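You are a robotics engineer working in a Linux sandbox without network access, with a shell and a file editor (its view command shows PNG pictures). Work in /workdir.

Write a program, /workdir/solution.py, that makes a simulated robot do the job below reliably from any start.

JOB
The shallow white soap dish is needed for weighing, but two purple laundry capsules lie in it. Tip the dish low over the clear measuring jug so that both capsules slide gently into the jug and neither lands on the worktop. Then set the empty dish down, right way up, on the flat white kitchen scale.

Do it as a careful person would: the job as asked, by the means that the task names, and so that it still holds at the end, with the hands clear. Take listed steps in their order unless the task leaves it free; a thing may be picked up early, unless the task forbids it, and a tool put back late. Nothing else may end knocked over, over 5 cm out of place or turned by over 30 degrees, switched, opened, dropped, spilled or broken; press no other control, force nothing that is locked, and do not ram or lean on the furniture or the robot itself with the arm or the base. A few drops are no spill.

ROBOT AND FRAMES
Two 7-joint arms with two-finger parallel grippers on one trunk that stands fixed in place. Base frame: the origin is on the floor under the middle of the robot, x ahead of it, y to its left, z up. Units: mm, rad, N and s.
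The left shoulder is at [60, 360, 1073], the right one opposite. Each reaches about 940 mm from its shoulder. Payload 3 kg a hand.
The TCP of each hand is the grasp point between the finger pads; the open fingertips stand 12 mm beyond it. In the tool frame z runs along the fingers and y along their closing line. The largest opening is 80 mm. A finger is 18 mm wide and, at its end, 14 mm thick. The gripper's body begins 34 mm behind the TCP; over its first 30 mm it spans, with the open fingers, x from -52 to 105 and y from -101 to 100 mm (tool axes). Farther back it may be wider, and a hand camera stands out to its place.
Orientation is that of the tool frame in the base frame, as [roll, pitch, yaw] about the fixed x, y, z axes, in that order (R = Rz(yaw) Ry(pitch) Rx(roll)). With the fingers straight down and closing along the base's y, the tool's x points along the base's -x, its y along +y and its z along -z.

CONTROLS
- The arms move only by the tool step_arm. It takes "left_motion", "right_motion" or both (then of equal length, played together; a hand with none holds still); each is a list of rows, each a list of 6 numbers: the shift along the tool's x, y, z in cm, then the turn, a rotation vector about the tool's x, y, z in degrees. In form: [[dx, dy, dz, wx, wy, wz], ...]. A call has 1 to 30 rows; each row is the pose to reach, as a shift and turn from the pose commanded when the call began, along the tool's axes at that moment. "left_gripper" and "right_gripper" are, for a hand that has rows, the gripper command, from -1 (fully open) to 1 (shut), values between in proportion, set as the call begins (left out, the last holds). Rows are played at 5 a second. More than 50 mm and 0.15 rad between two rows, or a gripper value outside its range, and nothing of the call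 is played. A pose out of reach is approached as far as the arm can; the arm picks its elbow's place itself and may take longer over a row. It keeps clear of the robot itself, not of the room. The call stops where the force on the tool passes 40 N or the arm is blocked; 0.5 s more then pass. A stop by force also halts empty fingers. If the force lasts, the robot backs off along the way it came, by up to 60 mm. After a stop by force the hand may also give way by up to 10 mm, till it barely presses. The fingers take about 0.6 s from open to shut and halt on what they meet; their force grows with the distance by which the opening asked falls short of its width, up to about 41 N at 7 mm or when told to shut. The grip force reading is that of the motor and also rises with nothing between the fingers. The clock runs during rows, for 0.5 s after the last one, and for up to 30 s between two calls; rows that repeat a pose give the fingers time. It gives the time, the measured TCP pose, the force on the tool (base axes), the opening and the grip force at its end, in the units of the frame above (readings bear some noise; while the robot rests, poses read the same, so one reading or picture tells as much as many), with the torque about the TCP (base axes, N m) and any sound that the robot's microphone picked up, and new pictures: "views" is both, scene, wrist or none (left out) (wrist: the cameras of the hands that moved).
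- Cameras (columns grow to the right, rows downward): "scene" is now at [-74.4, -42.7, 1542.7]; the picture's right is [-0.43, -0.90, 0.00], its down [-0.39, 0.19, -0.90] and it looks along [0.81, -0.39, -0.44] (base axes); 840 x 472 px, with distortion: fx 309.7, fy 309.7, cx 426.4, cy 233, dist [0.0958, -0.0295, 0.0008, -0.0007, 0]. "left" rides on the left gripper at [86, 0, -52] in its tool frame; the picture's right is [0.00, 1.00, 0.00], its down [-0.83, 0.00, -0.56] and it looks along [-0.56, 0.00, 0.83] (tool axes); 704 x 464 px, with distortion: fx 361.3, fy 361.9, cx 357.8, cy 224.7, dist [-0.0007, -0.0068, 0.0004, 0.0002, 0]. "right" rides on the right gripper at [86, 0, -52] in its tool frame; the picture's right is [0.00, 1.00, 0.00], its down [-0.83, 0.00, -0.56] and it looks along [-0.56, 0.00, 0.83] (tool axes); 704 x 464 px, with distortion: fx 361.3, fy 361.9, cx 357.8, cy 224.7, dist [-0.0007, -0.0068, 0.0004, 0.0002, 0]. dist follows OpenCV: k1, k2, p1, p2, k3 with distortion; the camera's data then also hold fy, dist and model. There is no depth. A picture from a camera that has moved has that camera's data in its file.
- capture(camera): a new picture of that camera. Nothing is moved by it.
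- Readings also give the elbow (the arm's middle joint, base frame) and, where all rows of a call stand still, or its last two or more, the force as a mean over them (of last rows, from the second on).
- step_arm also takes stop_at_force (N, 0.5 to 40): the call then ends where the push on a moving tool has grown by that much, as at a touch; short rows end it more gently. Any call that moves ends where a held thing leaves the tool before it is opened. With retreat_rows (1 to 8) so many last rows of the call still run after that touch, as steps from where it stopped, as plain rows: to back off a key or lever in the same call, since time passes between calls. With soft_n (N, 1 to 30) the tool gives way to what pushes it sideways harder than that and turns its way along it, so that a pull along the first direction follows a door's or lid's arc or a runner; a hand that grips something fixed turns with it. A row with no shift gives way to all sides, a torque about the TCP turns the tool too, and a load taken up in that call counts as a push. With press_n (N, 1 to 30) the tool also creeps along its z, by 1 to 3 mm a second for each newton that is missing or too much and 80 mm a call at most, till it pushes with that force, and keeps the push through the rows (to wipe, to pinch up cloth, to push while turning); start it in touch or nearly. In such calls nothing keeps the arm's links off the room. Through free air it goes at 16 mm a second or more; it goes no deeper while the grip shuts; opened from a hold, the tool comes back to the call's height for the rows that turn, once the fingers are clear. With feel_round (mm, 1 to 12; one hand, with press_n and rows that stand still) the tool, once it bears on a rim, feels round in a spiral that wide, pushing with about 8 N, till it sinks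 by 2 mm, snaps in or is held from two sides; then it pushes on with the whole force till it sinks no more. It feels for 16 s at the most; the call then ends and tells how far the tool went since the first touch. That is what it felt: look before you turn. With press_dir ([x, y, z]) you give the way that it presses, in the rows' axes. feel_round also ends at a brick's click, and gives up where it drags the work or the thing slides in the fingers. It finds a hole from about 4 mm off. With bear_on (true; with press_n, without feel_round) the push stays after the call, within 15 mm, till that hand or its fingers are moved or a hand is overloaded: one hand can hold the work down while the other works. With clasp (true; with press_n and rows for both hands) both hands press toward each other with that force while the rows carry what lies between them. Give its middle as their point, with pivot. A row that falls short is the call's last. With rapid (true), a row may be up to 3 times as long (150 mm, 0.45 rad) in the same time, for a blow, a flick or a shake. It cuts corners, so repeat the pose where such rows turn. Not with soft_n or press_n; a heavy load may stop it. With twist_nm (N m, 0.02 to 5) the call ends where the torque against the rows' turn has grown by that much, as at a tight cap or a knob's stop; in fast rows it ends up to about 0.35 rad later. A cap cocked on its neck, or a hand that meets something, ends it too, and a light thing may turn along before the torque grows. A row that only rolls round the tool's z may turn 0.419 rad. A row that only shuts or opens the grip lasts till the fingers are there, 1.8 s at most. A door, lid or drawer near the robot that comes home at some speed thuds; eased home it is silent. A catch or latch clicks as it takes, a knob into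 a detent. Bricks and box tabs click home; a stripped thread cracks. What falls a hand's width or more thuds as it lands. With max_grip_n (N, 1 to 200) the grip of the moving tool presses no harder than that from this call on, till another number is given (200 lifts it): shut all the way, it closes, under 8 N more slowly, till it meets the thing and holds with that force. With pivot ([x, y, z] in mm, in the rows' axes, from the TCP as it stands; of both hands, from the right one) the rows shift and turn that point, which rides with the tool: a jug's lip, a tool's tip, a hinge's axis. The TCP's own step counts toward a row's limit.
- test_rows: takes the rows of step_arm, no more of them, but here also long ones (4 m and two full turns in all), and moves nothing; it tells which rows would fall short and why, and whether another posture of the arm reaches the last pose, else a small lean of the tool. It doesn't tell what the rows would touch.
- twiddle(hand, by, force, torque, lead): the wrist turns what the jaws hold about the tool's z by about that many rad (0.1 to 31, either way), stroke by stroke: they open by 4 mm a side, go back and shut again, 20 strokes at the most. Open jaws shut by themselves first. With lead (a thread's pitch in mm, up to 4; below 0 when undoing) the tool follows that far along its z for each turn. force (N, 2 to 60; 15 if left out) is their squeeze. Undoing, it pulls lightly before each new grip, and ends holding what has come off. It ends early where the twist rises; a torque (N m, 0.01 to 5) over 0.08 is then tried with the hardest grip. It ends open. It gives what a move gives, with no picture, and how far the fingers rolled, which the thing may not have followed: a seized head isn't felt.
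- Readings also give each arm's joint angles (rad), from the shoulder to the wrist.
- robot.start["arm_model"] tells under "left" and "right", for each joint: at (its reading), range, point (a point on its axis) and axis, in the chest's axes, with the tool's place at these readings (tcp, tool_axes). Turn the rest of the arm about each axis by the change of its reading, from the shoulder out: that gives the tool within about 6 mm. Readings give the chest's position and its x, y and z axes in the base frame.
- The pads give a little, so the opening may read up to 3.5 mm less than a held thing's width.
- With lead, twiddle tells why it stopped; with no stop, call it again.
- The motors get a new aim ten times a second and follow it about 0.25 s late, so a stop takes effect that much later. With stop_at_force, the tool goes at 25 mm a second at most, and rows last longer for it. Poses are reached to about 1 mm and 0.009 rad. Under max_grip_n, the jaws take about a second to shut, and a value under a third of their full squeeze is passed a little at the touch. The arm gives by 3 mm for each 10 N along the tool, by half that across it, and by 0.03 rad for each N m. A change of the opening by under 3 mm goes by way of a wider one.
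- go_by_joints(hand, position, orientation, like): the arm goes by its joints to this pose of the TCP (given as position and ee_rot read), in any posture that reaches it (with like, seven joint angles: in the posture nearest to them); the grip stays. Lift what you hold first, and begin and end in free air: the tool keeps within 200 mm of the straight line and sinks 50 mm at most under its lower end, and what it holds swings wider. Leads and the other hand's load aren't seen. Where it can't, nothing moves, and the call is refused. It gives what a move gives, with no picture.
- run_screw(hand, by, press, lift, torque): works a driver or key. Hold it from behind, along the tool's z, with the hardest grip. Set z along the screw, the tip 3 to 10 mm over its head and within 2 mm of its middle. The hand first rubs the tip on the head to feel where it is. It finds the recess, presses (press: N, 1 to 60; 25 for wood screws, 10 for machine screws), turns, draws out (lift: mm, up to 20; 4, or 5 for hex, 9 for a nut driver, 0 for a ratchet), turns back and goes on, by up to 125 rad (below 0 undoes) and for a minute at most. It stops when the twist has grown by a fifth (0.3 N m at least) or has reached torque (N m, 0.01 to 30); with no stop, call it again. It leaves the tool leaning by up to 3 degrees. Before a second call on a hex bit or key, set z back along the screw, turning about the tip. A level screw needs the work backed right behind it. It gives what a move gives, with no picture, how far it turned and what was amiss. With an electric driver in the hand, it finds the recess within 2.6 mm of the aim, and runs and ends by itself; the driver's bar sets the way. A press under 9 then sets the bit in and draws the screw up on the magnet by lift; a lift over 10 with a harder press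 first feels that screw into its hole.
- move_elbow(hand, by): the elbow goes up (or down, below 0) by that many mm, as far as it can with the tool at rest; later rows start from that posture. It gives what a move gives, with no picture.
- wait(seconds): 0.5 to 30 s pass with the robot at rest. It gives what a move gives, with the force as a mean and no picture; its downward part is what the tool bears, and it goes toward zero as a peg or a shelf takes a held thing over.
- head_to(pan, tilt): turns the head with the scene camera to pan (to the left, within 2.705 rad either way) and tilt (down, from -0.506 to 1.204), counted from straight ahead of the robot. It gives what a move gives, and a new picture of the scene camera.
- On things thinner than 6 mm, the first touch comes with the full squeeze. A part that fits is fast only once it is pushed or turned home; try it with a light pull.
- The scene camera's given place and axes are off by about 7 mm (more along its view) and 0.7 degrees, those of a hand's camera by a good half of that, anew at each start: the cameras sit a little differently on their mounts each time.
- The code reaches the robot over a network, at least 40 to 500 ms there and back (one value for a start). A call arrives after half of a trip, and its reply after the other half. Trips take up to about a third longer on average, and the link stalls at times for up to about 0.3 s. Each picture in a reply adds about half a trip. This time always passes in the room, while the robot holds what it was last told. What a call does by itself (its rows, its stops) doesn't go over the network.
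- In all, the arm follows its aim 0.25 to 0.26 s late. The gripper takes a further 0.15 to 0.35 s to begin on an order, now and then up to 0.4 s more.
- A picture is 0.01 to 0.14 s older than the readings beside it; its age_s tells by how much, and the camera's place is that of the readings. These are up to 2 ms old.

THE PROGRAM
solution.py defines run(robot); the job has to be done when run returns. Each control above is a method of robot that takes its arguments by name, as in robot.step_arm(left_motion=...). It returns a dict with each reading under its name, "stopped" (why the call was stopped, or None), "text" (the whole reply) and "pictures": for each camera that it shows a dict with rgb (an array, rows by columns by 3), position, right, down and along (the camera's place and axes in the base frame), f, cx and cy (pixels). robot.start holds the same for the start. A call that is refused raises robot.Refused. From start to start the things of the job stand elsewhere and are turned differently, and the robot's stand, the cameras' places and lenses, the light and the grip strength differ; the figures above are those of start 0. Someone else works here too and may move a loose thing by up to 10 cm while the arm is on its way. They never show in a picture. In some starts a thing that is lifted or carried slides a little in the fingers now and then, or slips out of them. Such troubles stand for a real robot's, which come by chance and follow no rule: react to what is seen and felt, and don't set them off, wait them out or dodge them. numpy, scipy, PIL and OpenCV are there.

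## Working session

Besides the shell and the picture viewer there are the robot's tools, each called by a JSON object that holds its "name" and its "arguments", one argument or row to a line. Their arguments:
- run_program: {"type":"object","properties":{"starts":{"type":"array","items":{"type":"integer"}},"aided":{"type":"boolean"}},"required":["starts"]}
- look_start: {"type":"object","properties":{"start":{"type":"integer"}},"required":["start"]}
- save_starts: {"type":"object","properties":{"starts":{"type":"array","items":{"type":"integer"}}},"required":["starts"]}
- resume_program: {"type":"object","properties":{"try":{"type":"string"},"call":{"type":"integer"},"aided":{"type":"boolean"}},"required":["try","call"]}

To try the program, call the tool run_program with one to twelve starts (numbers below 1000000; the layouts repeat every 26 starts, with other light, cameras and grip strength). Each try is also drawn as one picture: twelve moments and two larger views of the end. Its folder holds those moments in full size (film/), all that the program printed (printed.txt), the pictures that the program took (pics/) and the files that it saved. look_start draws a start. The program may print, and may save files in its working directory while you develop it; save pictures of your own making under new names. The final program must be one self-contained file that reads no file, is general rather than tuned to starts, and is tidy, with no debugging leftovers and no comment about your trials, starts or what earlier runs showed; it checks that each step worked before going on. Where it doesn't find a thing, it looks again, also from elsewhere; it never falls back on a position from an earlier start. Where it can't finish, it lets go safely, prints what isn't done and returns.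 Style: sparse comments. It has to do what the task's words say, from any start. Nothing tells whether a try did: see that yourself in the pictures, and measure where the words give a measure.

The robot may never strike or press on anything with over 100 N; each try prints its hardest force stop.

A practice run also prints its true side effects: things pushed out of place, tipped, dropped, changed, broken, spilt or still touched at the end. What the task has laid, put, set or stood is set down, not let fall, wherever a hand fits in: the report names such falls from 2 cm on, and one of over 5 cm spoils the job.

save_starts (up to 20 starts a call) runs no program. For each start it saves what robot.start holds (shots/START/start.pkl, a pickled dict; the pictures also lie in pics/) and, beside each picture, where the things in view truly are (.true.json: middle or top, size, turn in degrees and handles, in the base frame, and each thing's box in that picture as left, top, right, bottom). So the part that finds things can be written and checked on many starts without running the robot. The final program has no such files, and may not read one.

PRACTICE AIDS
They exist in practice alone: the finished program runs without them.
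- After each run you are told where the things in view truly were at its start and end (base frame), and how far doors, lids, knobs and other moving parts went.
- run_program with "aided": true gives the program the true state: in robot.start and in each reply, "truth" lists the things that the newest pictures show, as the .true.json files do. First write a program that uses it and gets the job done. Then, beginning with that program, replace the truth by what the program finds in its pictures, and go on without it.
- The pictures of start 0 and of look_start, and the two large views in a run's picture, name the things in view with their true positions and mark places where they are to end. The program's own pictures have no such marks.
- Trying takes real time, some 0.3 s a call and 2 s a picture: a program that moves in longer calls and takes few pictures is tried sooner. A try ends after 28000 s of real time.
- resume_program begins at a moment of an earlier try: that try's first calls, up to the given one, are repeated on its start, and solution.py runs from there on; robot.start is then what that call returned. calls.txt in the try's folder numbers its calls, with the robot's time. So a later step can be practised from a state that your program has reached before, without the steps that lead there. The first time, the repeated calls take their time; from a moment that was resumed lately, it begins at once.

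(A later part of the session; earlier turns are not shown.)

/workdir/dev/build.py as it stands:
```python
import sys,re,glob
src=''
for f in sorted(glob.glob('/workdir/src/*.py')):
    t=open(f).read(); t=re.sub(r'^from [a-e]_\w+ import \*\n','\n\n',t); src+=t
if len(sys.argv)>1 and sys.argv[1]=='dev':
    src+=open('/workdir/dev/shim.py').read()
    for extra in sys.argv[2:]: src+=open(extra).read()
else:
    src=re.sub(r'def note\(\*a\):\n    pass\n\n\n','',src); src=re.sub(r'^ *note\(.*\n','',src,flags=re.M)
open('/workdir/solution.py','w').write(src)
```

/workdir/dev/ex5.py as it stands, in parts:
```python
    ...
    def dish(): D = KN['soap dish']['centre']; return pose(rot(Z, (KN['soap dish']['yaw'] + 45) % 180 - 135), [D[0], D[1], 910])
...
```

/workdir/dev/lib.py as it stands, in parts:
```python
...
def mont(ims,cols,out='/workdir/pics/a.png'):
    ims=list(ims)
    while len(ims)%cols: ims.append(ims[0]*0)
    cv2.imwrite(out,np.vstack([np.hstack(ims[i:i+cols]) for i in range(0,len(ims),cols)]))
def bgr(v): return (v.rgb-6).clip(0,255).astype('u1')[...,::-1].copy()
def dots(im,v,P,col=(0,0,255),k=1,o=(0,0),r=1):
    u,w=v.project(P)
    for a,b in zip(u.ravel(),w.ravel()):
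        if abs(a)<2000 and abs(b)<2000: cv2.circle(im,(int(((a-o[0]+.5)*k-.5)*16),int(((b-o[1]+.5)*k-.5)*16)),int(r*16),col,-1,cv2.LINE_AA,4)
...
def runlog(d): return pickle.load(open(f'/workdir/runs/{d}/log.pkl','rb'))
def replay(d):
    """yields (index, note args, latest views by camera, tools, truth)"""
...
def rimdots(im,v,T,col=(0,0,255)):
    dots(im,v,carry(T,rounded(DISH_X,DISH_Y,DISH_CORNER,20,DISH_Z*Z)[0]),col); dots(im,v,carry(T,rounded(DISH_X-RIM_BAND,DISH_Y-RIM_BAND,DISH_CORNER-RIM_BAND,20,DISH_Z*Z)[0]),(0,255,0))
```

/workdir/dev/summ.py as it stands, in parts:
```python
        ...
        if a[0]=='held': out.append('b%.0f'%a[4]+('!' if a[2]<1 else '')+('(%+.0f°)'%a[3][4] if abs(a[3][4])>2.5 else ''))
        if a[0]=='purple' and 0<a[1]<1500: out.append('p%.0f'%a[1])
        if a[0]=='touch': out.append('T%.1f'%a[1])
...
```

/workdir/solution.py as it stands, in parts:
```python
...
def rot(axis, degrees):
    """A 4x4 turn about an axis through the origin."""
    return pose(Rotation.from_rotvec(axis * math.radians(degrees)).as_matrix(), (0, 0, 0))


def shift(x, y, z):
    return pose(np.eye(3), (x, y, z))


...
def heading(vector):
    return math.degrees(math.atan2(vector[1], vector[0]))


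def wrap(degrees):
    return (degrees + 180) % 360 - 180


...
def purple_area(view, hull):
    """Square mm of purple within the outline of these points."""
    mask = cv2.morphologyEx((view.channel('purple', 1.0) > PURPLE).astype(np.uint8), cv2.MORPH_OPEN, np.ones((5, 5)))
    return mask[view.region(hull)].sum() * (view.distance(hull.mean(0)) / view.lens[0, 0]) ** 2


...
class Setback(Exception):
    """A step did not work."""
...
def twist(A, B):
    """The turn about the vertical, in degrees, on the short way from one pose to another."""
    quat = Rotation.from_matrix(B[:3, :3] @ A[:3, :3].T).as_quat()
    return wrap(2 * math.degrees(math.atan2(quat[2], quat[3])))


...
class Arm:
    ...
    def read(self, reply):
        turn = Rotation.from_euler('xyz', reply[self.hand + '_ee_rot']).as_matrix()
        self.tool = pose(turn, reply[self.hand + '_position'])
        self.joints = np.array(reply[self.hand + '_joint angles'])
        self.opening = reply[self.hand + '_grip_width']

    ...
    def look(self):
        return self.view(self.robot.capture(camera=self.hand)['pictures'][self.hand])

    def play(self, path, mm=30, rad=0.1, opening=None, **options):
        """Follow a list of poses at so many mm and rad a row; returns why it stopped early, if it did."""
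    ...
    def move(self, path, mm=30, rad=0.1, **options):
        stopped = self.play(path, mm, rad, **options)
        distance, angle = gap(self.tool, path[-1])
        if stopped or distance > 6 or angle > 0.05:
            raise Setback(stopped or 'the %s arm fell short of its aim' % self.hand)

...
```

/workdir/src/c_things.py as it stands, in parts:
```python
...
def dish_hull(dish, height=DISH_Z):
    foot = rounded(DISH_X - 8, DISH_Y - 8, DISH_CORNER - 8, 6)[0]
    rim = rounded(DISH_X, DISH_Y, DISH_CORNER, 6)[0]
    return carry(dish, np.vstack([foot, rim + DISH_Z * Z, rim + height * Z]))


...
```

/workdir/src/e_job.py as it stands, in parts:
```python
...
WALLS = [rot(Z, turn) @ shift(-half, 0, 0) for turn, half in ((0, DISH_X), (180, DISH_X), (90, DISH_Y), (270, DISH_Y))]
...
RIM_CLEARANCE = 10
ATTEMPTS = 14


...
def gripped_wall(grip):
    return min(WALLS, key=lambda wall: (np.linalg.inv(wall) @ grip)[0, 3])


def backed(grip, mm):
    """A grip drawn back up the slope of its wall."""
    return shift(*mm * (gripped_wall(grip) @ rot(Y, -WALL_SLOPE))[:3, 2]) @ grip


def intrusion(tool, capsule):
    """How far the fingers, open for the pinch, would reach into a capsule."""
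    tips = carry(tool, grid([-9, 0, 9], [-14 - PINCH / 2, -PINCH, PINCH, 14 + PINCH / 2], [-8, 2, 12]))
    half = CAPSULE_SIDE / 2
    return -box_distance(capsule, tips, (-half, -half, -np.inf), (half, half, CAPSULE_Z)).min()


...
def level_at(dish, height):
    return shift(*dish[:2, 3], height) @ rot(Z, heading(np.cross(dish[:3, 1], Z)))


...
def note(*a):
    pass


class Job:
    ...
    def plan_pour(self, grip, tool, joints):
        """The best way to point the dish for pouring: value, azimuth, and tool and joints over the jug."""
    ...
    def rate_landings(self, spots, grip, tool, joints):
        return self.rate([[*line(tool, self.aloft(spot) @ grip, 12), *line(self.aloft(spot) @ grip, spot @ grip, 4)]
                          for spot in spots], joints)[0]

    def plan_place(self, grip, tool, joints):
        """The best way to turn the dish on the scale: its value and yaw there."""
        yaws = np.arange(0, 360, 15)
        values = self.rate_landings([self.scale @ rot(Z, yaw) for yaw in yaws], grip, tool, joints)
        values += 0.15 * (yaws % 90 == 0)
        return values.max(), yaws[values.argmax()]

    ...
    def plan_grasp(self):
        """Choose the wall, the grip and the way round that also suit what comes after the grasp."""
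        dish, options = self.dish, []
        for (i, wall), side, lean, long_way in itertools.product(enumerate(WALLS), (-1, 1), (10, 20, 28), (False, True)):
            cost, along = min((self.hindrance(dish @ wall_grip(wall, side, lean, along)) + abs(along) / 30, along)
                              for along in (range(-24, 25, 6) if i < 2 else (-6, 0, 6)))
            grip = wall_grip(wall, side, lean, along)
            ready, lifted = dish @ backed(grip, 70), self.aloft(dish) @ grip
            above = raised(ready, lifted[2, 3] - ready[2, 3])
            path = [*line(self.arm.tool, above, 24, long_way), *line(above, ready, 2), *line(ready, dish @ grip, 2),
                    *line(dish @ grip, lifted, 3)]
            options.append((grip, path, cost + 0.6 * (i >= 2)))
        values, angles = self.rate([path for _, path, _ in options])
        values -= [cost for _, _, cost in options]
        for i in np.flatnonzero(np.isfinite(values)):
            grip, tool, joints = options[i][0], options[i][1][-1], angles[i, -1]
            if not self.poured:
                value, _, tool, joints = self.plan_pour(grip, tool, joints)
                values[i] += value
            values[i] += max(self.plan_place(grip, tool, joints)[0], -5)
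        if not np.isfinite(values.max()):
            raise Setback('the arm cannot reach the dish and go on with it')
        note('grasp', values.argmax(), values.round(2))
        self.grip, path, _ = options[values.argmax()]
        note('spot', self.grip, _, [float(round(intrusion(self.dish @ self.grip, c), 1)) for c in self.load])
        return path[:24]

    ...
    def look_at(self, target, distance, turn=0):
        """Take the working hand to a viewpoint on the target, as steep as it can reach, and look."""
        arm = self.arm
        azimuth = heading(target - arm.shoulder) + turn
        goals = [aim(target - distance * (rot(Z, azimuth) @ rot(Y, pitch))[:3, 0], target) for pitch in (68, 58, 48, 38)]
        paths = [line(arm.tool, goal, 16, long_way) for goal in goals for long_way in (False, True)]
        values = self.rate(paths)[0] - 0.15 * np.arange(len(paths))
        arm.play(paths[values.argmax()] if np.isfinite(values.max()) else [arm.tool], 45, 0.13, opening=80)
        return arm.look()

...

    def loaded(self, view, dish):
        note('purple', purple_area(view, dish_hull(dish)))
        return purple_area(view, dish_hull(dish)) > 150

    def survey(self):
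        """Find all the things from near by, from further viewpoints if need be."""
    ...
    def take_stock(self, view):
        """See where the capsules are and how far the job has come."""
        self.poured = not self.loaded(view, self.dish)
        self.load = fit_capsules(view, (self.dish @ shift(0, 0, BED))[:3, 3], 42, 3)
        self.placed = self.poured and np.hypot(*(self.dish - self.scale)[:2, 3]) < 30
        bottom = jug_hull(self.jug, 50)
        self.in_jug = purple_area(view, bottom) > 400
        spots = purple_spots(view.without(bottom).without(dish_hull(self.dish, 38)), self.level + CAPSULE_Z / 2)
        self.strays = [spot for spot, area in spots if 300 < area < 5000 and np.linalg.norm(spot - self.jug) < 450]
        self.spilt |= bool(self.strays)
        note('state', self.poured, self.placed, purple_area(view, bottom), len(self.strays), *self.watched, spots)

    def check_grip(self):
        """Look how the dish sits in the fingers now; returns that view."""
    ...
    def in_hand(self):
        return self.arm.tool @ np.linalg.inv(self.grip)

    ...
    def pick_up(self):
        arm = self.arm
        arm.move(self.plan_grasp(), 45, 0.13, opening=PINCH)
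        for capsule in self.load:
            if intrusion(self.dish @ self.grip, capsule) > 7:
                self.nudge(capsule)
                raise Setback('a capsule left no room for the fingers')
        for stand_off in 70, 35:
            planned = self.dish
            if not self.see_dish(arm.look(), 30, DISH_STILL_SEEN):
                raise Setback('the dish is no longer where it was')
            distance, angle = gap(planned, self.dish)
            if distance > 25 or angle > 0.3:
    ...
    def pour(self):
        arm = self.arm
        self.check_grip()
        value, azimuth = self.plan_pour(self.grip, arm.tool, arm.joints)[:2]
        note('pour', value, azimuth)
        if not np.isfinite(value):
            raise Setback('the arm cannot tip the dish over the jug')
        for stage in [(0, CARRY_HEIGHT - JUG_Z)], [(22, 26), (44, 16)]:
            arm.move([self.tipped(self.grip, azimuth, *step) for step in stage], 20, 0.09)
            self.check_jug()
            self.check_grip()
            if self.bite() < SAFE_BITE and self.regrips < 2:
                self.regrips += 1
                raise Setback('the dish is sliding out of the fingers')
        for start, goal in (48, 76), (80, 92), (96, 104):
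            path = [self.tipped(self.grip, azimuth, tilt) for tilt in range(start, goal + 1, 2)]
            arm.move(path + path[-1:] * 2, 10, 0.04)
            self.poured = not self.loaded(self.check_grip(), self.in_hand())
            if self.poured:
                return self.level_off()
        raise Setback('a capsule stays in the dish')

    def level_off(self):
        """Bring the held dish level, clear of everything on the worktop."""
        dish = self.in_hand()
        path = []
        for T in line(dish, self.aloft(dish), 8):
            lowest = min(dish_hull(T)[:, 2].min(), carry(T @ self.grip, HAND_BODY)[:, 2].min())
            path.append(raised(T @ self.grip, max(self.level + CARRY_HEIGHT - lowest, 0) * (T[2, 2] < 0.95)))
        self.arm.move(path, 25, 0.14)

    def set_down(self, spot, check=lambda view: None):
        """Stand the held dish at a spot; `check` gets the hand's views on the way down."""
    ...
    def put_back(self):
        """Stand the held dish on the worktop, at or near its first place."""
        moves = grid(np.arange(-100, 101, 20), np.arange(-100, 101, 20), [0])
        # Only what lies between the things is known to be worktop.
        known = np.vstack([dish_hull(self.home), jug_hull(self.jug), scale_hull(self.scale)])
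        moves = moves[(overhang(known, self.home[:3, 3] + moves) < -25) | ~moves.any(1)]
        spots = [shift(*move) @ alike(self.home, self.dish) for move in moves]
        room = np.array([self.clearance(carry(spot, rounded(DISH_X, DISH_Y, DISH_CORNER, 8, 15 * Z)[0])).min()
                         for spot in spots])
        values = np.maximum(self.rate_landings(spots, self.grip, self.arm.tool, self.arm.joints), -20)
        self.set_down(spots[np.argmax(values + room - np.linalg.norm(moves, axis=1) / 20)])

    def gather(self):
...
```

```bash
cd /workdir && python3 dev/build.py dev && sed -i 's/cost + 0.6 \* (i >= 2)/cost - 6 * (i >= 2)/' solution.py && python3 -m py_compile solution.py && echo ok
```

```text
ok
```

{"name": "run_program", "arguments": {
  "starts": [62,63,67,77,83,74],
  "aided": true
}}

```text
start 62: the program ran to its end; ended at 66 s after 41 calls; force stops 0; side effects: soap dish tipped; soap dish is still touched; soap dish doesn't lie flat; picture: runs/022_start62/film.png
truly, at the start (base frame, mm): soap dish middle [662.0, -187.0, 922.0], turned 45.0 degrees; measuring jug middle [821.0, -363.0, 982.0], turned 67.0 degrees; laundry capsule middle [646.0, -202.0, 929.0], turned 45.0 degrees; laundry capsule middle [677.0, -171.0, 929.0], turned 45.0 degrees; kitchen scale pan top [858.0, -100.0, 928.0], turned -135.0 degrees
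truly, at the end (base frame, mm): soap dish middle [795.0, -428.0, 1128.0], turned 137.0 degrees; measuring jug middle [820.0, -364.0, 982.0], turned 68.0 degrees; laundry capsule middle [820.0, -384.0, 934.0], turned -161.0 degrees; laundry capsule middle [830.0, -359.0, 932.0], turned -10.0 degrees; kitchen scale pan top [858.0, -100.0, 928.0], turned -135.0 degrees; sponge middle [952.0, -434.0, 926.0]; plug middle [753.0, -692.0, 926.0], turned -135.0 degrees; scrubbing brush middle [1056.0, -302.0, 952.0], turned -145.0 degrees; tap spout middle [568.0, -776.0, 1182.0], turned to 0.0 degrees (shut 0.0, open 60.0)
truly, parts that move: kitchen scale tare button slides from 0 (shut) to 2 (open) mm: -0 at the start, -0 to -0 on the way, -0 at the end; top laundry counter drawer slides from 0 (shut) to 475 (open) mm: 0 at the start, 0 to 0 on the way, 0 at the end; second laundry counter drawer slides from 0 (shut) to 475 (open) mm: 0 at the start, 0 to 0 on the way, 0 at the end; tap spout turns from 0 (shut) to 60 (open) degrees: 0 at the start, 0 to 0 on the way, 0 at the end; tap lever turns from 0 (shut) to 40 (open) degrees: -0 at the start, -0 to -0 on the way, -0 at the end
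Setback: the right arm fell short of its aim
Setback: the right arm fell short of its aim
Setback: the right arm fell short of its aim
Setback: the right arm fell short of its aim
Setback: the right arm fell short of its aim
Setback: the right arm fell short of its aim
Setback: the right arm fell short of its aim
Setback: the right arm fell short of its aim
Setback: the right arm fell short of its aim
Setback: the right arm fell short of its aim
Setback: the right arm fell short of its aim
Setback: the right arm fell short of its aim
Setback: the right arm fell short of its aim
Setback: the right arm fell short of its aim
Setback: the right arm fell short of its aim
Setback: the right arm fell short of its aim
Setback: the right arm fell short of its aim
Not done: the capsules are not both in the jug.
Not done: the empty dish was not seen standing on the scale.

start 63: the program ran to its end; ended at 116 s after 50 calls; force stops 0; side effects: none; picture: runs/022_start63/film.png
truly, at the start (base frame, mm): soap dish middle [566.0, -283.0, 922.0], turned 45.0 degrees; measuring jug middle [696.0, -379.0, 982.0], turned 45.0 degrees; laundry capsule middle [550.0, -299.0, 929.0], turned 45.0 degrees; laundry capsule middle [581.0, -267.0, 929.0], turned 45.0 degrees; kitchen scale pan top [762.0, -197.0, 928.0], turned -135.0 degrees; tap spout middle [568.0, -776.0, 1182.0], turned to 0.0 degrees (shut 0.0, open 60.0)
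truly, at the end (base frame, mm): soap dish middle [760.0, -197.0, 940.0], turned 0.0 degrees; measuring jug middle [698.0, -377.0, 982.0], turned 45.0 degrees; laundry capsule middle [705.0, -393.0, 935.0], turned 70.0 degrees; laundry capsule middle [667.0, -397.0, 923.0], turned -162.0 degrees; kitchen scale pan top [762.0, -197.0, 928.0], turned -135.0 degrees; kitchen scale tare button middle [650.0, -162.0, 929.0], slid to -0.0 (shut 0.0, open 2.0); kitchen scale middle [749.0, -184.0, 919.0], turned -135.0 degrees
truly, parts that move: tap spout turns from 0 (shut) to 60 (open) degrees: 0 at the start, 0 to 0 on the way, 0 at the end; kitchen scale tare button slides from 0 (shut) to 2 (open) mm: -0 at the start, -0 to -0 on the way, -0 at the end; top laundry counter drawer slides from 0 (shut) to 475 (open) mm: 0 at the start, 0 to 0 on the way, 0 at the end; second laundry counter drawer slides from 0 (shut) to 475 (open) mm: 0 at the start, 0 to 0 on the way, 0 at the end; tap lever turns from 0 (shut) to 40 (open) degrees: -0 at the start, -0 to -0 on the way, -0 at the end
Setback: the fingers met something on their way to the dish
The capsules are in the jug and the empty dish stands on the scale.

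start 67: the program ran to its end; ended at 108 s after 50 calls; force stops 0; side effects: none; picture: runs/022_start67/film.png
truly, at the start (base frame, mm): soap dish middle [586.0, -204.0, 922.0], turned 45.0 degrees; measuring jug middle [698.0, -325.0, 982.0], turned 36.0 degrees; laundry capsule middle [571.0, -220.0, 929.0], turned 45.0 degrees; laundry capsule middle [602.0, -189.0, 929.0], turned 45.0 degrees; kitchen scale pan top [783.0, -118.0, 928.0], turned -135.0 degrees; tap spout middle [568.0, -776.0, 1182.0], turned to 0.0 degrees (shut 0.0, open 60.0)
truly, at the end (base frame, mm): soap dish middle [782.0, -122.0, 940.0], turned 14.0 degrees; measuring jug middle [700.0, -324.0, 982.0], turned 36.0 degrees; laundry capsule middle [690.0, -351.0, 932.0], turned 60.0 degrees; laundry capsule middle [680.0, -314.0, 923.0], turned -133.0 degrees; kitchen scale pan top [783.0, -118.0, 928.0], turned -135.0 degrees; kitchen scale tare button middle [670.0, -84.0, 929.0], slid to -0.0 (shut 0.0, open 2.0); kitchen scale middle [770.0, -106.0, 919.0], turned -135.0 degrees
truly, parts that move: tap spout turns from 0 (shut) to 60 (open) degrees: 0 at the start, 0 to 0 on the way, 0 at the end; kitchen scale tare button slides from 0 (shut) to 2 (open) mm: -0 at the start, -0 to -0 on the way, -0 at the end; top laundry counter drawer slides from 0 (shut) to 475 (open) mm: 0 at the start, 0 to 0 on the way, 0 at the end; second laundry counter drawer slides from 0 (shut) to 475 (open) mm: 0 at the start, 0 to 0 on the way, 0 at the end; tap lever turns from 0 (shut) to 40 (open) degrees: -0 at the start, -0 to -0 on the way, -0 at the end
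Setback: the fingers met something on their way to the dish
The capsules are in the jug and the empty dish stands on the scale.

start 77: the program ran to its end; ended at 71 s after 37 calls; force stops 0; side effects: none; picture: runs/022_start77/film.png
truly, at the start (base frame, mm): soap dish middle [622.0, -99.0, 922.0], turned 45.0 degrees; measuring jug middle [698.0, -228.0, 982.0], turned 34.0 degrees; laundry capsule middle [607.0, -115.0, 929.0], turned 45.0 degrees; laundry capsule middle [638.0, -83.0, 929.0], turned 45.0 degrees; kitchen scale pan top [819.0, -13.0, 928.0], turned -135.0 degrees; tap spout middle [639.0, -705.0, 1182.0], turned to 0.0 degrees (shut 0.0, open 60.0)
truly, at the end (base frame, mm): soap dish middle [818.0, -15.0, 940.0], turned 15.0 degrees; measuring jug middle [698.0, -229.0, 982.0], turned 35.0 degrees; laundry capsule middle [670.0, -242.0, 923.0], turned 94.0 degrees; laundry capsule middle [710.0, -237.0, 923.0], turned -90.0 degrees; kitchen scale pan top [819.0, -13.0, 928.0], turned -135.0 degrees; kitchen scale tare button middle [706.0, 22.0, 929.0], slid to -0.0 (shut 0.0, open 2.0); kitchen scale middle [806.0, 0.0, 919.0], turned -135.0 degrees
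truly, parts that move: tap spout turns from 0 (shut) to 60 (open) degrees: 0 at the start, 0 to 0 on the way, 0 at the end; kitchen scale tare button slides from 0 (shut) to 2 (open) mm: -0 at the start, -0 to -0 on the way, -0 at the end; top laundry counter drawer slides from 0 (shut) to 475 (open) mm: 0 at the start, 0 to 0 on the way, 0 at the end; second laundry counter drawer slides from 0 (shut) to 475 (open) mm: 0 at the start, 0 to 0 on the way, 0 at the end
The capsules are in the jug and the empty dish stands on the scale.

start 83: the program ran to its end; ended at 306 s after 149 calls; force stops 0; side effects: none; picture: runs/022_start83/film.png
truly, at the start (base frame, mm): soap dish middle [498.0, 270.0, 922.0], turned 90.0 degrees; measuring jug middle [661.0, 249.0, 982.0], turned -92.0 degrees; laundry capsule middle [498.0, 248.0, 929.0], turned 90.0 degrees; laundry capsule middle [498.0, 292.0, 929.0], turned 90.0 degrees; kitchen scale pan top [576.0, 470.0, 928.0], turned -90.0 degrees
truly, at the end (base frame, mm): soap dish middle [577.0, 467.0, 940.0], turned 30.0 degrees; measuring jug middle [663.0, 249.0, 982.0], turned -93.0 degrees; laundry capsule middle [654.0, 255.0, 934.0], turned 91.0 degrees; laundry capsule middle [565.0, 205.0, 919.0], turned 51.0 degrees; kitchen scale pan top [576.0, 470.0, 928.0], turned -90.0 degrees; kitchen scale tare button middle [472.0, 415.0, 929.0], slid to -0.0 (shut 0.0, open 2.0); kitchen scale middle [558.0, 470.0, 919.0], turned -90.0 degrees
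truly, parts that move: kitchen scale tare button slides from 0 (shut) to 2 (open) mm: -0 at the start, -0 to -0 on the way, -0 at the end; top laundry counter drawer slides from 0 (shut) to 475 (open) mm: 0 at the start, 0 to 0 on the way, 0 at the end; second laundry counter drawer slides from 0 (shut) to 475 (open) mm: 0 at the start, 0 to 0 on the way, 0 at the end; tap spout turns from 0 (shut) to 60 (open) degrees: 0 at the start, 0 to 0 on the way, 0 at the end
Setback: the fingers met something on their way to the dish
Setback: the left arm fell short of its aim
Setback: a capsule left no room for the fingers
Setback: the arm cannot reach a spilt capsule
Setback: the arm cannot reach a spilt capsule
Setback: the arm cannot reach a spilt capsule
Setback: the arm cannot reach a spilt capsule
Setback: the arm cannot reach a spilt capsule
Setback: the left arm fell short of its aim
A capsule fell outside the jug on the way.
Not done: the capsules are not both in the jug.

start 74: the program ran to its end; ended at 230 s after 104 calls; force stops 0; side effects: none; picture: runs/022_start74/film.png
truly, at the start (base frame, mm): soap dish middle [578.0, -200.0, 922.0], turned 45.0 degrees; measuring jug middle [730.0, -361.0, 982.0], turned -8.0 degrees; laundry capsule middle [563.0, -215.0, 929.0], turned 45.0 degrees; laundry capsule middle [594.0, -184.0, 929.0], turned 45.0 degrees; kitchen scale pan top [775.0, -113.0, 928.0], turned -135.0 degrees; tap spout middle [568.0, -705.0, 1182.0], turned to 0.0 degrees (shut 0.0, open 60.0)
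truly, at the end (base frame, mm): soap dish middle [773.0, -113.0, 940.0], turned 16.0 degrees; measuring jug middle [730.0, -362.0, 982.0], turned -8.0 degrees; laundry capsule middle [616.0, -519.0, 749.0], turned 51.0 degrees; laundry capsule middle [727.0, -355.0, 923.0], turned -3.0 degrees; kitchen scale pan top [775.0, -113.0, 928.0], turned -135.0 degrees; kitchen scale tare button middle [663.0, -79.0, 929.0], slid to -0.0 (shut 0.0, open 2.0); kitchen scale middle [762.0, -101.0, 919.0], turned -135.0 degrees; tap spout middle [568.0, -705.0, 1182.0], turned to 0.0 degrees (shut 0.0, open 60.0); sponge middle [868.0, -447.0, 926.0]
truly, parts that move: tap spout turns from 0 (shut) to 60 (open) degrees: 0 at the start, 0 to 0 on the way, 0 at the end; kitchen scale tare button slides from 0 (shut) to 2 (open) mm: -0 at the start, -0 to -0 on the way, -0 at the end; top laundry counter drawer slides from 0 (shut) to 475 (open) mm: 0 at the start, 0 to 0 on the way, 0 at the end; second laundry counter drawer slides from 0 (shut) to 475 (open) mm: 0 at the start, 0 to 0 on the way, 0 at the end; tap lever turns from 0 (shut) to 40 (open) degrees: -0 at the start, -0 to -0 on the way, -0 at the end
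Setback: the fingers met something on their way to the dish
Setback: the dish has slipped out of the fingers
Setback: stopped in row 7 (right hand): the held thing left the tool; the commanded pose is now the measured one
Setback: a spilt capsule is no longer to be seen
Setback: a spilt capsule is no longer to be seen
Setback: a spilt capsule is no longer to be seen
A capsule fell outside the jug on the way.
Not done: the capsules are not both in the jug.
```

```bash
cd /workdir/dev && python3 summ.py ../runs/022_*; grep "^spot\|^pour" ../runs/022_*/log.txt
```

```text
022_start62 s1.07/2 d4.9/2 j0.69/2 d4.8/2 d3.6/2 T1.0 b13 w0.91/1 b13 w0.93/1 b13 b13 b12 [t53 the right arm fell short of its aim] [t53 the right arm fell short of its aim] [t54 the right arm fell short of its aim] [t55 the right arm fell short of its aim] [t56 the right arm fell short of its aim] [t57 the right arm fell short of its aim] [t57 the right arm fell short of its aim] [t58 the right arm fell short of its aim] [t59 the right arm fell short of its aim] [t60 the right arm fell short of its aim] [t61 the right arm fell short of its aim] [t61 the right arm fell short of its aim] [t62 the right arm fell short of its aim] [t63 the right arm fell short of its aim] [t64 the right arm fell short of its aim] [t65 the right arm fell short of its aim] [t66 the right arm fell short of its aim]
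022_start63 s1.16/2 d4.4/3 j0.67/2 d4.3/2 d3.9/1 T14.2 [t29 the fingers met something on their way to the dish] s1.16/2 d4.2/3 j0.66/2 d4.4/2 d3.3/1 T1.5 b14 w1.04/1 b13 w0.99/1 b14 b12 b12 s1.03/2 b12 s0.77/2 s1.23/2 o2.7/3 j0.62/4 state11/2186/0
022_start67 s1.05/3 d4.8/1 j0.68/2 d4.5/1 d3.8/1 T15.1 [t27 the fingers met something on their way to the dish] s1.05/3 d4.7/1 j0.68/1 d4.2/2 d3.7/2 T-0.4 b14 w1.02/1 b14 w0.93/2 b14 b13 b12 s0.85/2 b13 s0.62/8 s1.16/2 o2.6/2 j0.68/2 state11/2166/0
022_start74 s1.12/2 d4.4/1 j0.58/2 d4.3/2 d3.7/1 T16.6 [t26 the fingers met something on their way to the dish] s1.12/2 d4.4/1 j0.57/3 d4.2/0 d3.8/0 T0.5 [t64 the dish has slipped out of the fingers] s1.12/2 d3.4/1 lean5:3.3 j0.59/3 state10/0/2 gathered36.60 [t89 stopped in row 7 (right hand): the held thing left the tool; the comma] s1.08/2 d3.8/1 j0.57/4 state10/0/2 [t105 a spilt capsule is no longer to be seen] s1.08/2 d3.8/1 j0.58/4 state10/0/2 gathered36.80 laid36.80/2.5 s1.08/1 d4.2/2 j0.57/2 state00/0/1 [t151 a spilt capsule is no longer to be seen] s1.08/2 d4.2/1 j0.57/4 state00/0/1 [t162 a spilt capsule is no longer to be seen] s1.08/2 d4.1/2 j0.57/4 state00/0/1 d4.2/1 d3.8/1 T-2.8 b17 w0.82/0 b17! w0.97/1 b17 b15 b15!(-6°) s1.03/3 b11(-3°) s0.69/2 s1.18/2 o2.3/2 j0.63/5 state11/1075/1
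022_start77 s1.00/2 d4.3/4 j0.65/2 d4.2/3 d3.7/1 T1.7 b13 w1.01/1 b12 w1.04/1 b12 b11 b11 s0.92/3 b12 s0.58/2 s1.01/1 o1.9/5 j0.67/3 state11/2117/0
022_start83 s1.13/4 d4.9/1 j0.69/3 d4.4/2 d3.6/2 T14.9 [t26 the fingers met something on their way to the dish] [t32 the left arm fell short of its aim] s1.13/4 d4.8/1 j0.69/3 [t57 a capsule left no room for the fingers] s1.13/3 d4.9/1 j0.70/3 d4.1/3 d3.1/2 T1.7 b14 w1.02/1 b16 w1.01/0 b15 b15 p390 b15 p290 b13 p40 b12 s0.92/4 b12 s0.67/4 s1.22/3 o3.3/0 j0.68/2 state00/0/1 [t152 the arm cannot reach a spilt capsule] s1.22/3 o3.4/0 j0.69/2 state00/0/1 [t163 the arm cannot reach a spilt capsule] s1.22/3 o3.5/1 j0.69/2 state00/0/1 [t174 the arm cannot reach a spilt capsule] s1.22/3 o3.4/0 j0.68/3 state00/0/1 [t185 the arm cannot reach a spilt capsule] s1.22/3 o3.5/0 j0.68/2 state00/0/1 [t196 the arm cannot reach a spilt capsule] s1.22/3 o3.6/0 j0.68/2 state00/0/1 o3.3/1 o2.3/1 T1.3 b15 w0.88/0 b16 w0.89/1 b15 b12(-6°) p1290 b11(-7°) [t243 the left arm fell short of its aim] b14 b15 s1.18/4 d4.4/1 j0.60/3 state10/581/1 d4.1/0 d3.6/0 T0.8 b15 s1.01/3 b13(-4°) s0.68/4 s1.23/3 o3.3/1 j0.69/1 state11/543/1
../runs/022_start62/log.txt:spot <12.0 59.0 19.4|-160.9 -19.0 173.6> -4.27 [-39.8, 5.1, -38.1]
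../runs/022_start62/log.txt:pour 1.56 75
../runs/022_start63/log.txt:spot <12.0 58.7 18.4|-161.7 -9.5 176.9> -4.29 [-39.8, 5.0, -41.6]
../runs/022_start63/log.txt:spot <0.0 59.0 19.4|-160.9 -19.0 173.6> -4.61 [-39.8, 4.4]
../runs/022_start63/log.txt:pour 1.64 45
../runs/022_start67/log.txt:spot <12.0 59.0 19.4|-160.9 -19.0 173.6> -4.82 [-39.8, 4.0, -41.0]
../runs/022_start67/log.txt:spot <0.0 59.3 20.2|-159.8 -26.5 170.7> -5.56 [-40.6, 2.5, -40.6]
../runs/022_start67/log.txt:pour 1.65 45
../runs/022_start74/log.txt:spot <12.0 58.7 18.4|-161.7 -9.5 176.9> -4.35 [-39.8, 4.9]
../runs/022_start74/log.txt:spot <-6.0 58.7 18.4|161.7 -9.5 3.1> -5.45 [-41.6, 3.1, -34.9]
../runs/022_start74/log.txt:spot <-6.0 58.7 18.4|161.7 -9.5 3.1> -6.00 [-45.3, -45.6, -42.4]
../runs/022_start74/log.txt:pour 1.59 90
../runs/022_start77/log.txt:spot <12.0 59.0 19.4|-160.9 -19.0 173.6> -4.70 [-40.0, 4.2]
../runs/022_start77/log.txt:pour 1.52 60
../runs/022_start83/log.txt:spot <12.0 59.0 19.4|-160.9 -19.0 173.6> -4.39 [-39.6, 4.8]
../runs/022_start83/log.txt:spot <0.0 58.7 18.4|-161.7 -9.5 176.9> -3.28 [-39.0, 7.0, -18.1]
../runs/022_start83/log.txt:spot <0.0 58.7 18.4|-161.7 -9.5 176.9> -5.80 [-43.9, 1.6, 1.6]
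../runs/022_start83/log.txt:pour 1.06 255
../runs/022_start83/log.txt:spot <-6.0 58.7 18.4|161.7 -9.5 3.1> -6.00 [-46.8, -47.1, -49.0]
../runs/022_start83/log.txt:pour 1.43 90
../runs/022_start83/log.txt:spot <-6.0 58.7 18.4|161.7 -9.5 3.1> -6.00 []
```

```bash
cd /workdir/dev && grep -v "^onpan\|^leaning\|^purple" ../runs/022_start62/log.txt | cut -c1-200 | sed -n 24,44p; python3 - <<'E'
from lib import *
L=[e for e in runlog('022_start62') if e[0]!='note']
print([l for l in L[25][2]['text'].split('\n') if 'right' in l or 'row' in l][-6:]); print(len(L[25][1]['right_motion']))
print(L[0][2]['arm_model']['right']['range'])
E
echo; grep -v "^onpan\|^leaning" ../runs/022_start83/log.txt | cut -c1-200 | awk '/^pour/{c++} c==1' | head -32
```

```text
    #12 t30.0 right n6 p[611.6, -221.1, 930.4] q[0.15, 0.18, 0.04, 2.38, -0.75, 0.18, -1.4] w4.3 F[-0.9, -1.2, 1.9]  
    #13 t32.6 right n10 p[612.1, -220.0, 1106.1] q[0.14, -0.14, 0.13, 2.29, -0.26, 0.58, -1.85] w3.5 F[-0.8, -0.1, -2.2]  
      T #14 right soap[661 -185 1096]/45/1 meas[821 -363 982]/67/0 laun[650 -199 1104]/40/1 laun[678 -169 1103]/41/1 kitc[858 -100 928]/-135/None
held <660.5 -186.6 1083.8|0.8 -0.4 135.1> 2.25 [-1.62  1.4   1.09 -0.45 -0.28 -0.23] 13.33
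pour 1.56 75
    #15 t37.2 right n18 p[769.0, -518.3, 1108.9] q[-0.17, 0.35, -0.12, 1.61, 0.47, 0.86, -3.34] w3.5 F[0.7, 0.6, -2.0]  
      T #16 left soap[794 -464 1100]/75/0 meas[821 -363 982]/67/0 laun[791 -481 1107]/70/0 laun[801 -442 1107]/70/0 kitc[858 -100 928]/-135/None
watch [ 817.9 -380.8  908.4] 0.37 1.16 0.91
      T #17 right soap[794 -464 1100]/75/0 meas[821 -363 982]/67/0 laun[791 -481 1107]/70/0 laun[801 -442 1107]/70/0 kitc[858 -100 928]/-135/None
held <794.6 -465.1 1087.9|-0.1 0.3 164.5> 2.23 [-2.01  1.45  0.77 -0.41 -0.17 -0.  ] 13.48
    #18 t40.4 right n11 p[776.5, -487.3, 1164.6] q[0.17, 0.39, -0.31, 1.45, -0.41, 1.05, -2.91] w3.5 F[0.6, 0.9, -2.1]  
      T #19 left soap[795 -455 1117]/75/44 meas[821 -363 982]/67/0 laun[796 -457 1129]/67/44 laun[802 -429 1101]/67/44 kitc[858 -100 928]/-135/None
watch [ 817.9 -380.3  908.4] 0.38 0.77 0.93
      T #20 right soap[795 -455 1117]/75/44 meas[821 -363 982]/67/0 laun[796 -457 1129]/67/44 laun[802 -429 1100]/67/44 kitc[858 -100 928]/-135/None
held <793.3 -464.4 1108.6|44.1 -0.4 165.0> 2.22 [-1.87  1.74  1.26 -0.69 -0.67 -0.05] 12.94
    #21 t45.3 right n19 p[790.3, -432.4, 1180.2] q[0.4, 0.55, -0.39, 1.29, -0.86, 1.33, -2.8] w3.5 F[0.4, 0.5, -1.7]  
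      T #22 right soap[801 -429 1120]/75/76 meas[821 -363 982]/67/0 laun[804 -425 1132]/53/76 laun[805 -415 1092]/53/76 kitc[858 -100 928]/-135/None
held <796.7 -441.4 1117.1|76.1 0.5 166.2> 1.74 [-4.93  0.28  1.19 -0.96  0.49 -0.26] 12.58
    #23 t48.4 right n11 p[802.9, -400.4, 1186.5] q[0.48, 0.72, -0.45, 1.13, -1.01, 1.5, -2.84] w3.5 F[0.5, -0.5, -1.1]  ['heard: thud']
      T #24 right soap[809 -413 1127]/-110/92 meas[820 -364 982]/68/0 laun[820 -384 934]/-161/90 laun[830 -359 932]/-10/90 kitc[858 -100 928]/-135/None
held <806.5 -426.6 1127.0|91.1 -0.2 164.1> 1.52 [-2.35  0.27  3.15  0.17 -0.55  0.06] 11.62
['right_grip_width: 3.5', 'right_grasp_force: 41.3', 'right_joint angles: [-1.134, 1.164, 1.735, 1.546, -1.562, 1.14, -3.643]', 'right_elbow: [255.0, -585.1, 1210.5]', 'right hand out of reach, approached as far as the arm can: row 11 (row 11: joint 7 at its end (1 is at the shoulder); short by 8.0 mm and 0.175 rad)', "right joints allow a turn about the tool's z of: [5.76, 0.0]"]
25
[[-2.86234, 2.86234], [-1.72788, 1.72788], [-2.86234, 2.86234], [0.10472, 3.03687], [-2.86234, 2.86234], [-0.57596, 3.12414], [-3.64774, 2.07694]]

pour 1.06 255
    #39 t100.5 left n30 p[683.8, 391.6, 1107.8] q[0.02, 0.48, -0.18, 1.28, 0.22, 1.74, -0.69] w3.6 F[-0.4, 0.0, -3.0]  
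    #40 t101.9 left n4 p[701.9, 408.4, 1107.5] q[-0.01, 0.52, -0.2, 1.23, 0.31, 1.72, -0.48] w3.6 F[-0.1, -0.4, -1.1]  
      T #41 right soap[689 351 1100]/-105/1 meas[661 249 982]/-92/0 laun[694 366 1107]/-106/1 laun[682 324 1107]/-105/1 kitc[576 470 928]/-90/None
watch [667.2 270.9 908.9] 0.63 0.89 1.02
      T #42 left soap[689 351 1100]/-105/1 meas[661 249 982]/-92/0 laun[694 366 1107]/-106/1 laun[682 324 1106]/-105/1 kitc[576 470 928]/-90/None
held <689.2 350.4 1087.9|0.2 -0.1 -14.8> 2.62 [-2.73 -0.33  0.77 -0.93 -0.44  0.17] 15.73
    #43 t105.6 left n11 p[692.8, 375.2, 1165.0] q[0.34, 0.3, -0.27, 1.46, -0.38, 1.5, -0.09] w3.6 F[0.2, -1.2, -2.5]  
      T #44 right soap[685 339 1118]/-105/44 meas[661 249 982]/-92/0 laun[687 341 1130]/-103/44 laun[679 313 1102]/-103/44 kitc[576 470 928]/-90/None
watch [667.7 270.4 908.9] 0.62 0.31 1.01
      T #45 left soap[685 339 1119]/-105/44 meas[661 249 982]/-92/0 laun[687 341 1130]/-103/44 laun[679 313 1103]/-103/44 kitc[576 470 928]/-90/None
held <688.0 346.7 1109.5|43.7 -0.4 -15.0> 2.08 [-2.67  0.18  1.51 -0.75 -0.82  0.16] 14.87
    #46 t110.8 left n19 p[678.7, 323.1, 1180.3] q[0.57, 0.31, -0.27, 1.56, -0.88, 1.62, 0.26] w3.6 F[-0.4, -0.1, -1.7]  
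      T #47 left soap[679 316 1121]/-106/76 meas[661 249 982]/-92/0 laun[665 273 1124]/77/110 laun[672 288 1087]/77/111 kitc[576 470 928]/-90/None
held <683.1 328.2 1118.6|76.7 0.1 -15.2> 1.69 [-3.2   0.55  1.09 -1.26 -1.06  0.21] 14.99
purple 390.40
    #48 t114.0 left n11 p[667.0, 288.6, 1185.3] q[0.67, 0.36, -0.27, 1.58, -1.07, 1.75, 0.39] w3.6 F[0.5, -0.8, -2.8]  
      T #49 left soap[671 297 1127]/73/92 meas[661 249 982]/-92/0 laun[657 255 1117]/76/123 laun[667 277 1085]/76/125 kitc[576 470 928]/-90/None
held <675.2 308.9 1127.1|91.7 -0.1 -15.1> 1.75 [-2.81  0.38  1.09 -1.16 -0.97  0.17] 15.13
purple 290.03
    #50 t116.8 left n9 p[662.7, 265.6, 1182.1] q[0.74, 0.44, -0.28, 1.58, -1.2, 1.86, 0.46] w3.6 F[0.6, 0.4, -1.9]  
      T #51 left soap[670 286 1126]/76/104 meas[661 249 982]/-92/0 laun[655 247 1108]/77/136 laun[650 265 1066]/76/105 kitc[576 470 928]/-90/None
held <675.5 298.6 1129.3|103.3 0.1 -14.9> 1.43 [-4.68  0.4   2.98 -0.38 -0.83  0.07] 13.09
purple 39.59
    #52 t123.8 left n30 p[676.9, 244.4, 1117.3] q[0.78, 0.15, -0.57, 1.84, -0.18, 1.02, -2.9] w3.6 F[0.3, 0.6, -2.4]  ['heard: thud']
    #53 t125.1 left n3 p[664.7, 241.1, 1108.1] q[0.81, 0.1, -0.56, 1.93, -0.33, 0.95, -2.99] w3.6 F[-0.1, 0.3, -1.7]  
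place 1.69 270
    #54 t129.2 left n17 p[637.1, 470.8, 1109.5] q[0.6, 0.39, -0.85, 1.57, 0.02, 1.56, -1.87] w3.6 F[0.2, 1.5, -2.0]  
      T #55 left soap[578 470 1101]/179/1 meas[661 249 982]/-92/0 laun[544 481 1113]/-167/22 laun[565 205 919]/51/180 kitc[576 470 928]/-90/None
held <577.1 468.0 1086.3|0.0 -0.6 -91.0> 1.63 [-4.5   0.29  4.21 -0.25 -1.56  0.32] 11.94
      T #56 right soap[578 470 1101]/179/1 meas[661 249 982]/-92/0 laun[544 481 1113]/-167/22 laun[565 205 919]/51/180 kitc[576 470 928]/-90/None
scale <580.4 471.1 929.6|0.0 0.0 -0.5> 0.92
```

```bash
cd /workdir/dev && cat > t_hang.py <<'E'
from lib import *
ims=[]
for d,skip in (('022_start83',0),('017_start50',0),('022_start62',0)):
    n=0
    for i,a,V,last,tr in replay(d):
        if a[0]=='held': dish=a[1]
        if a[0]=='purple' and 'dish' in dir() and dish[2,2]<0.5 and n<3:
            n+=1; v=V[V['last']]; im=bgr(v); rimdots(im,v,dish); dots(im,v,dish_hull(dish,50)[48:],(255,0,0))
            cv2.putText(im,'%s %.0f p%.0f'%(d,np.degrees(np.arccos(dish[2,2])),a[1]),(10,30),0,0.8,(255,255,255),2); ims.append(cv2.resize(im,None,fx=.7,fy=.7)); dish=np.eye(4)
mont(ims,3)
E
python3 t_hang.py
```

```text
(no output)
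```

View /workdir/pics/a.png

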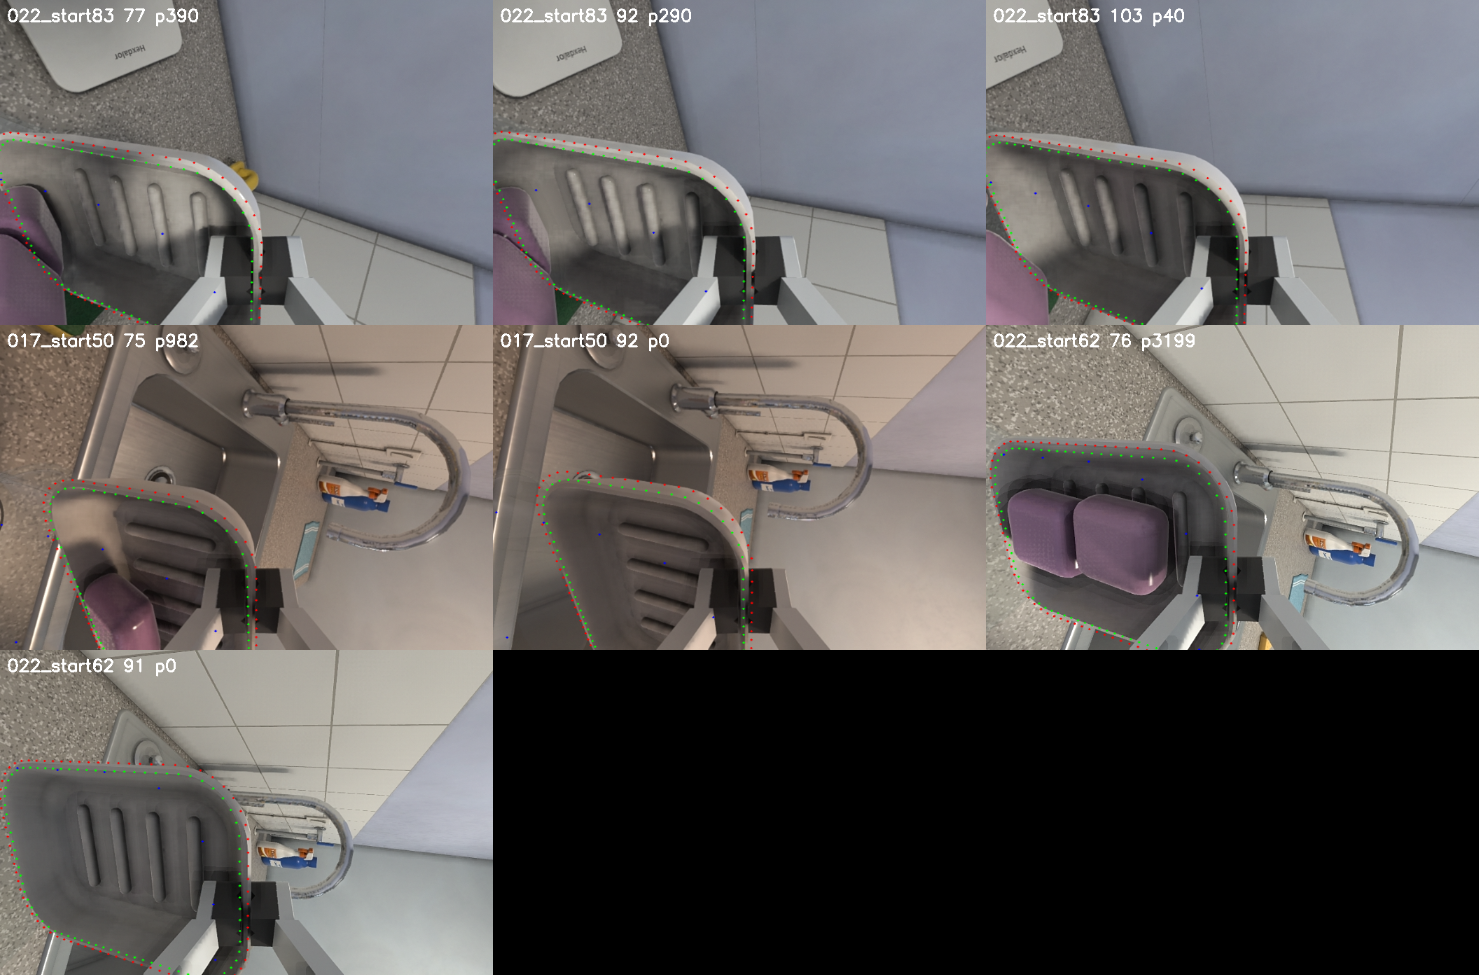

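```bash
cd /workdir && python3 - <<'E'
p='src/e_job.py'; s=open(p).read()
def rep(a,b):
    global s
    assert s.count(a)==1,(s.count(a),a)
    s=s.replace(a,b)
rep("""    return shift(*dish[:2, 3], height) @ rot(Z, heading(np.cross(dish[:3, 1], Z)))
""","""    return shift(*dish[:2, 3], height) @ rot(Z, twist(np.eye(4), dish))
""")
rep("""def backed(grip, mm):""",'''def can_pour(grip):
    """Tipped end first, the capsules pile up and jam; so only a long wall's grip is for pouring."""
    return any(gripped_wall(grip) is wall for wall in WALLS[:2])


def backed(grip, mm):''')
rep("""            if not self.poured:
                value, _, tool, joints = self.plan_pour(grip, tool, joints)
                values[i] += value
            values[i] += max(self.plan_place(grip, tool, joints)[0], -5)
""","""            if not self.poured and not can_pour(grip):
                values[i] -= 10
                continue
            if not self.poured:
                value, _, tool, joints = self.plan_pour(grip, tool, joints)
                values[i] += value
            values[i] += max(self.plan_place(grip, tool, joints)[0], -5)
""")
rep("""    def loaded(self, view, dish):
        note('purple', purple_area(view, dish_hull(dish)))
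        return purple_area(view, dish_hull(dish)) > 150

""","")
rep("""        self.poured = not self.loaded(view, self.dish)
""","""        self.poured = purple_area(view, dish_hull(self.dish)) < SPECK
        note('purple', purple_area(view, dish_hull(self.dish)))
""")
rep("ATTEMPTS = 14\n","SPECK = 150\nATTEMPTS = 14\n")
rep("""        for start, goal in (48, 76), (80, 92), (96, 104):
""","""        for start, goal in (48, 76), (80, 92), (96, 104), (108, 116):
""")
rep("""            self.poured = not self.loaded(self.check_grip(), self.in_hand())
""","""            views = self.check_grip(), self.watcher.look()
            self.poured = all(purple_area(view, dish_hull(self.in_hand(), 55)) < SPECK for view in views)
            note('purple', *[purple_area(view, dish_hull(self.in_hand(), 55)) for view in views])
""")
rep("""        arm = self.arm
        self.check_grip()
        value, azimuth""","""        arm = self.arm
        self.check_grip()
        if not can_pour(self.grip):
            raise Setback('the dish needs more room for a grip that can pour')
        value, azimuth""")
rep("intrusion(self.dish @ self.grip, capsule) > 7:","intrusion(self.dish @ self.grip, capsule) > (3 if self.snags else 7):")
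rep("""        self.arm.move(path, 25, 0.14)
""","""        stopped = self.arm.play(path, 25, 0.14)
        if stopped:
            raise Setback(stopped)
""")
rep("""        values = np.maximum(self.rate_landings(spots, self.grip, self.arm.tool, self.arm.joints), -20)
        self.set_down(spots[np.argmax(values + room - np.linalg.norm(moves, axis=1) / 20)])
""","""        room += np.minimum([np.linalg.norm(spot[:3, 3] - self.jug) for spot in spots], 190) / 10
        values = np.maximum(self.rate_landings(spots, self.grip, self.arm.tool, self.arm.joints), -30)
        self.set_down(spots[np.argmax(values + room - np.linalg.norm(moves, axis=1) / 20)])
""")
rep("the capsules are not both in the jug.","the capsules were not both seen to end in the jug.")
open(p,'w').write(s)
p='dev/summ.py'; s=open(p).read()
rep("if a[0]=='purple' and 0<a[1]<1500: out.append('p%.0f'%a[1])","if a[0]=='purple' and (0<a[1]<1500 or len(a)>2): out.append('p'+'/'.join('%.0f'%x for x in a[1:]))")
open(p,'w').write(s)
E
cd dev; python3 - <<'E'
from lib import *
for yaw in (30,-170,100):
  for ax in (X,Y,(X+Y)/2**.5):
    for t in (0,40,104,-116):
        d=rot(Z,yaw)@rot(ax,t); assert abs(wrap(heading(level_at(d,0)[:3,0])-yaw))<1e-6,(yaw,ax,t)
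print('level_at ok')
E
cd ..; python3 dev/build.py dev && sed -i 's/cost + 0.6 \* (i >= 2)/cost - 20 * (i >= 2) * (not self.level_known or self.poured)/' solution.py && python3 -m py_compile solution.py && echo ok
```

```text
level_at ok
ok
```

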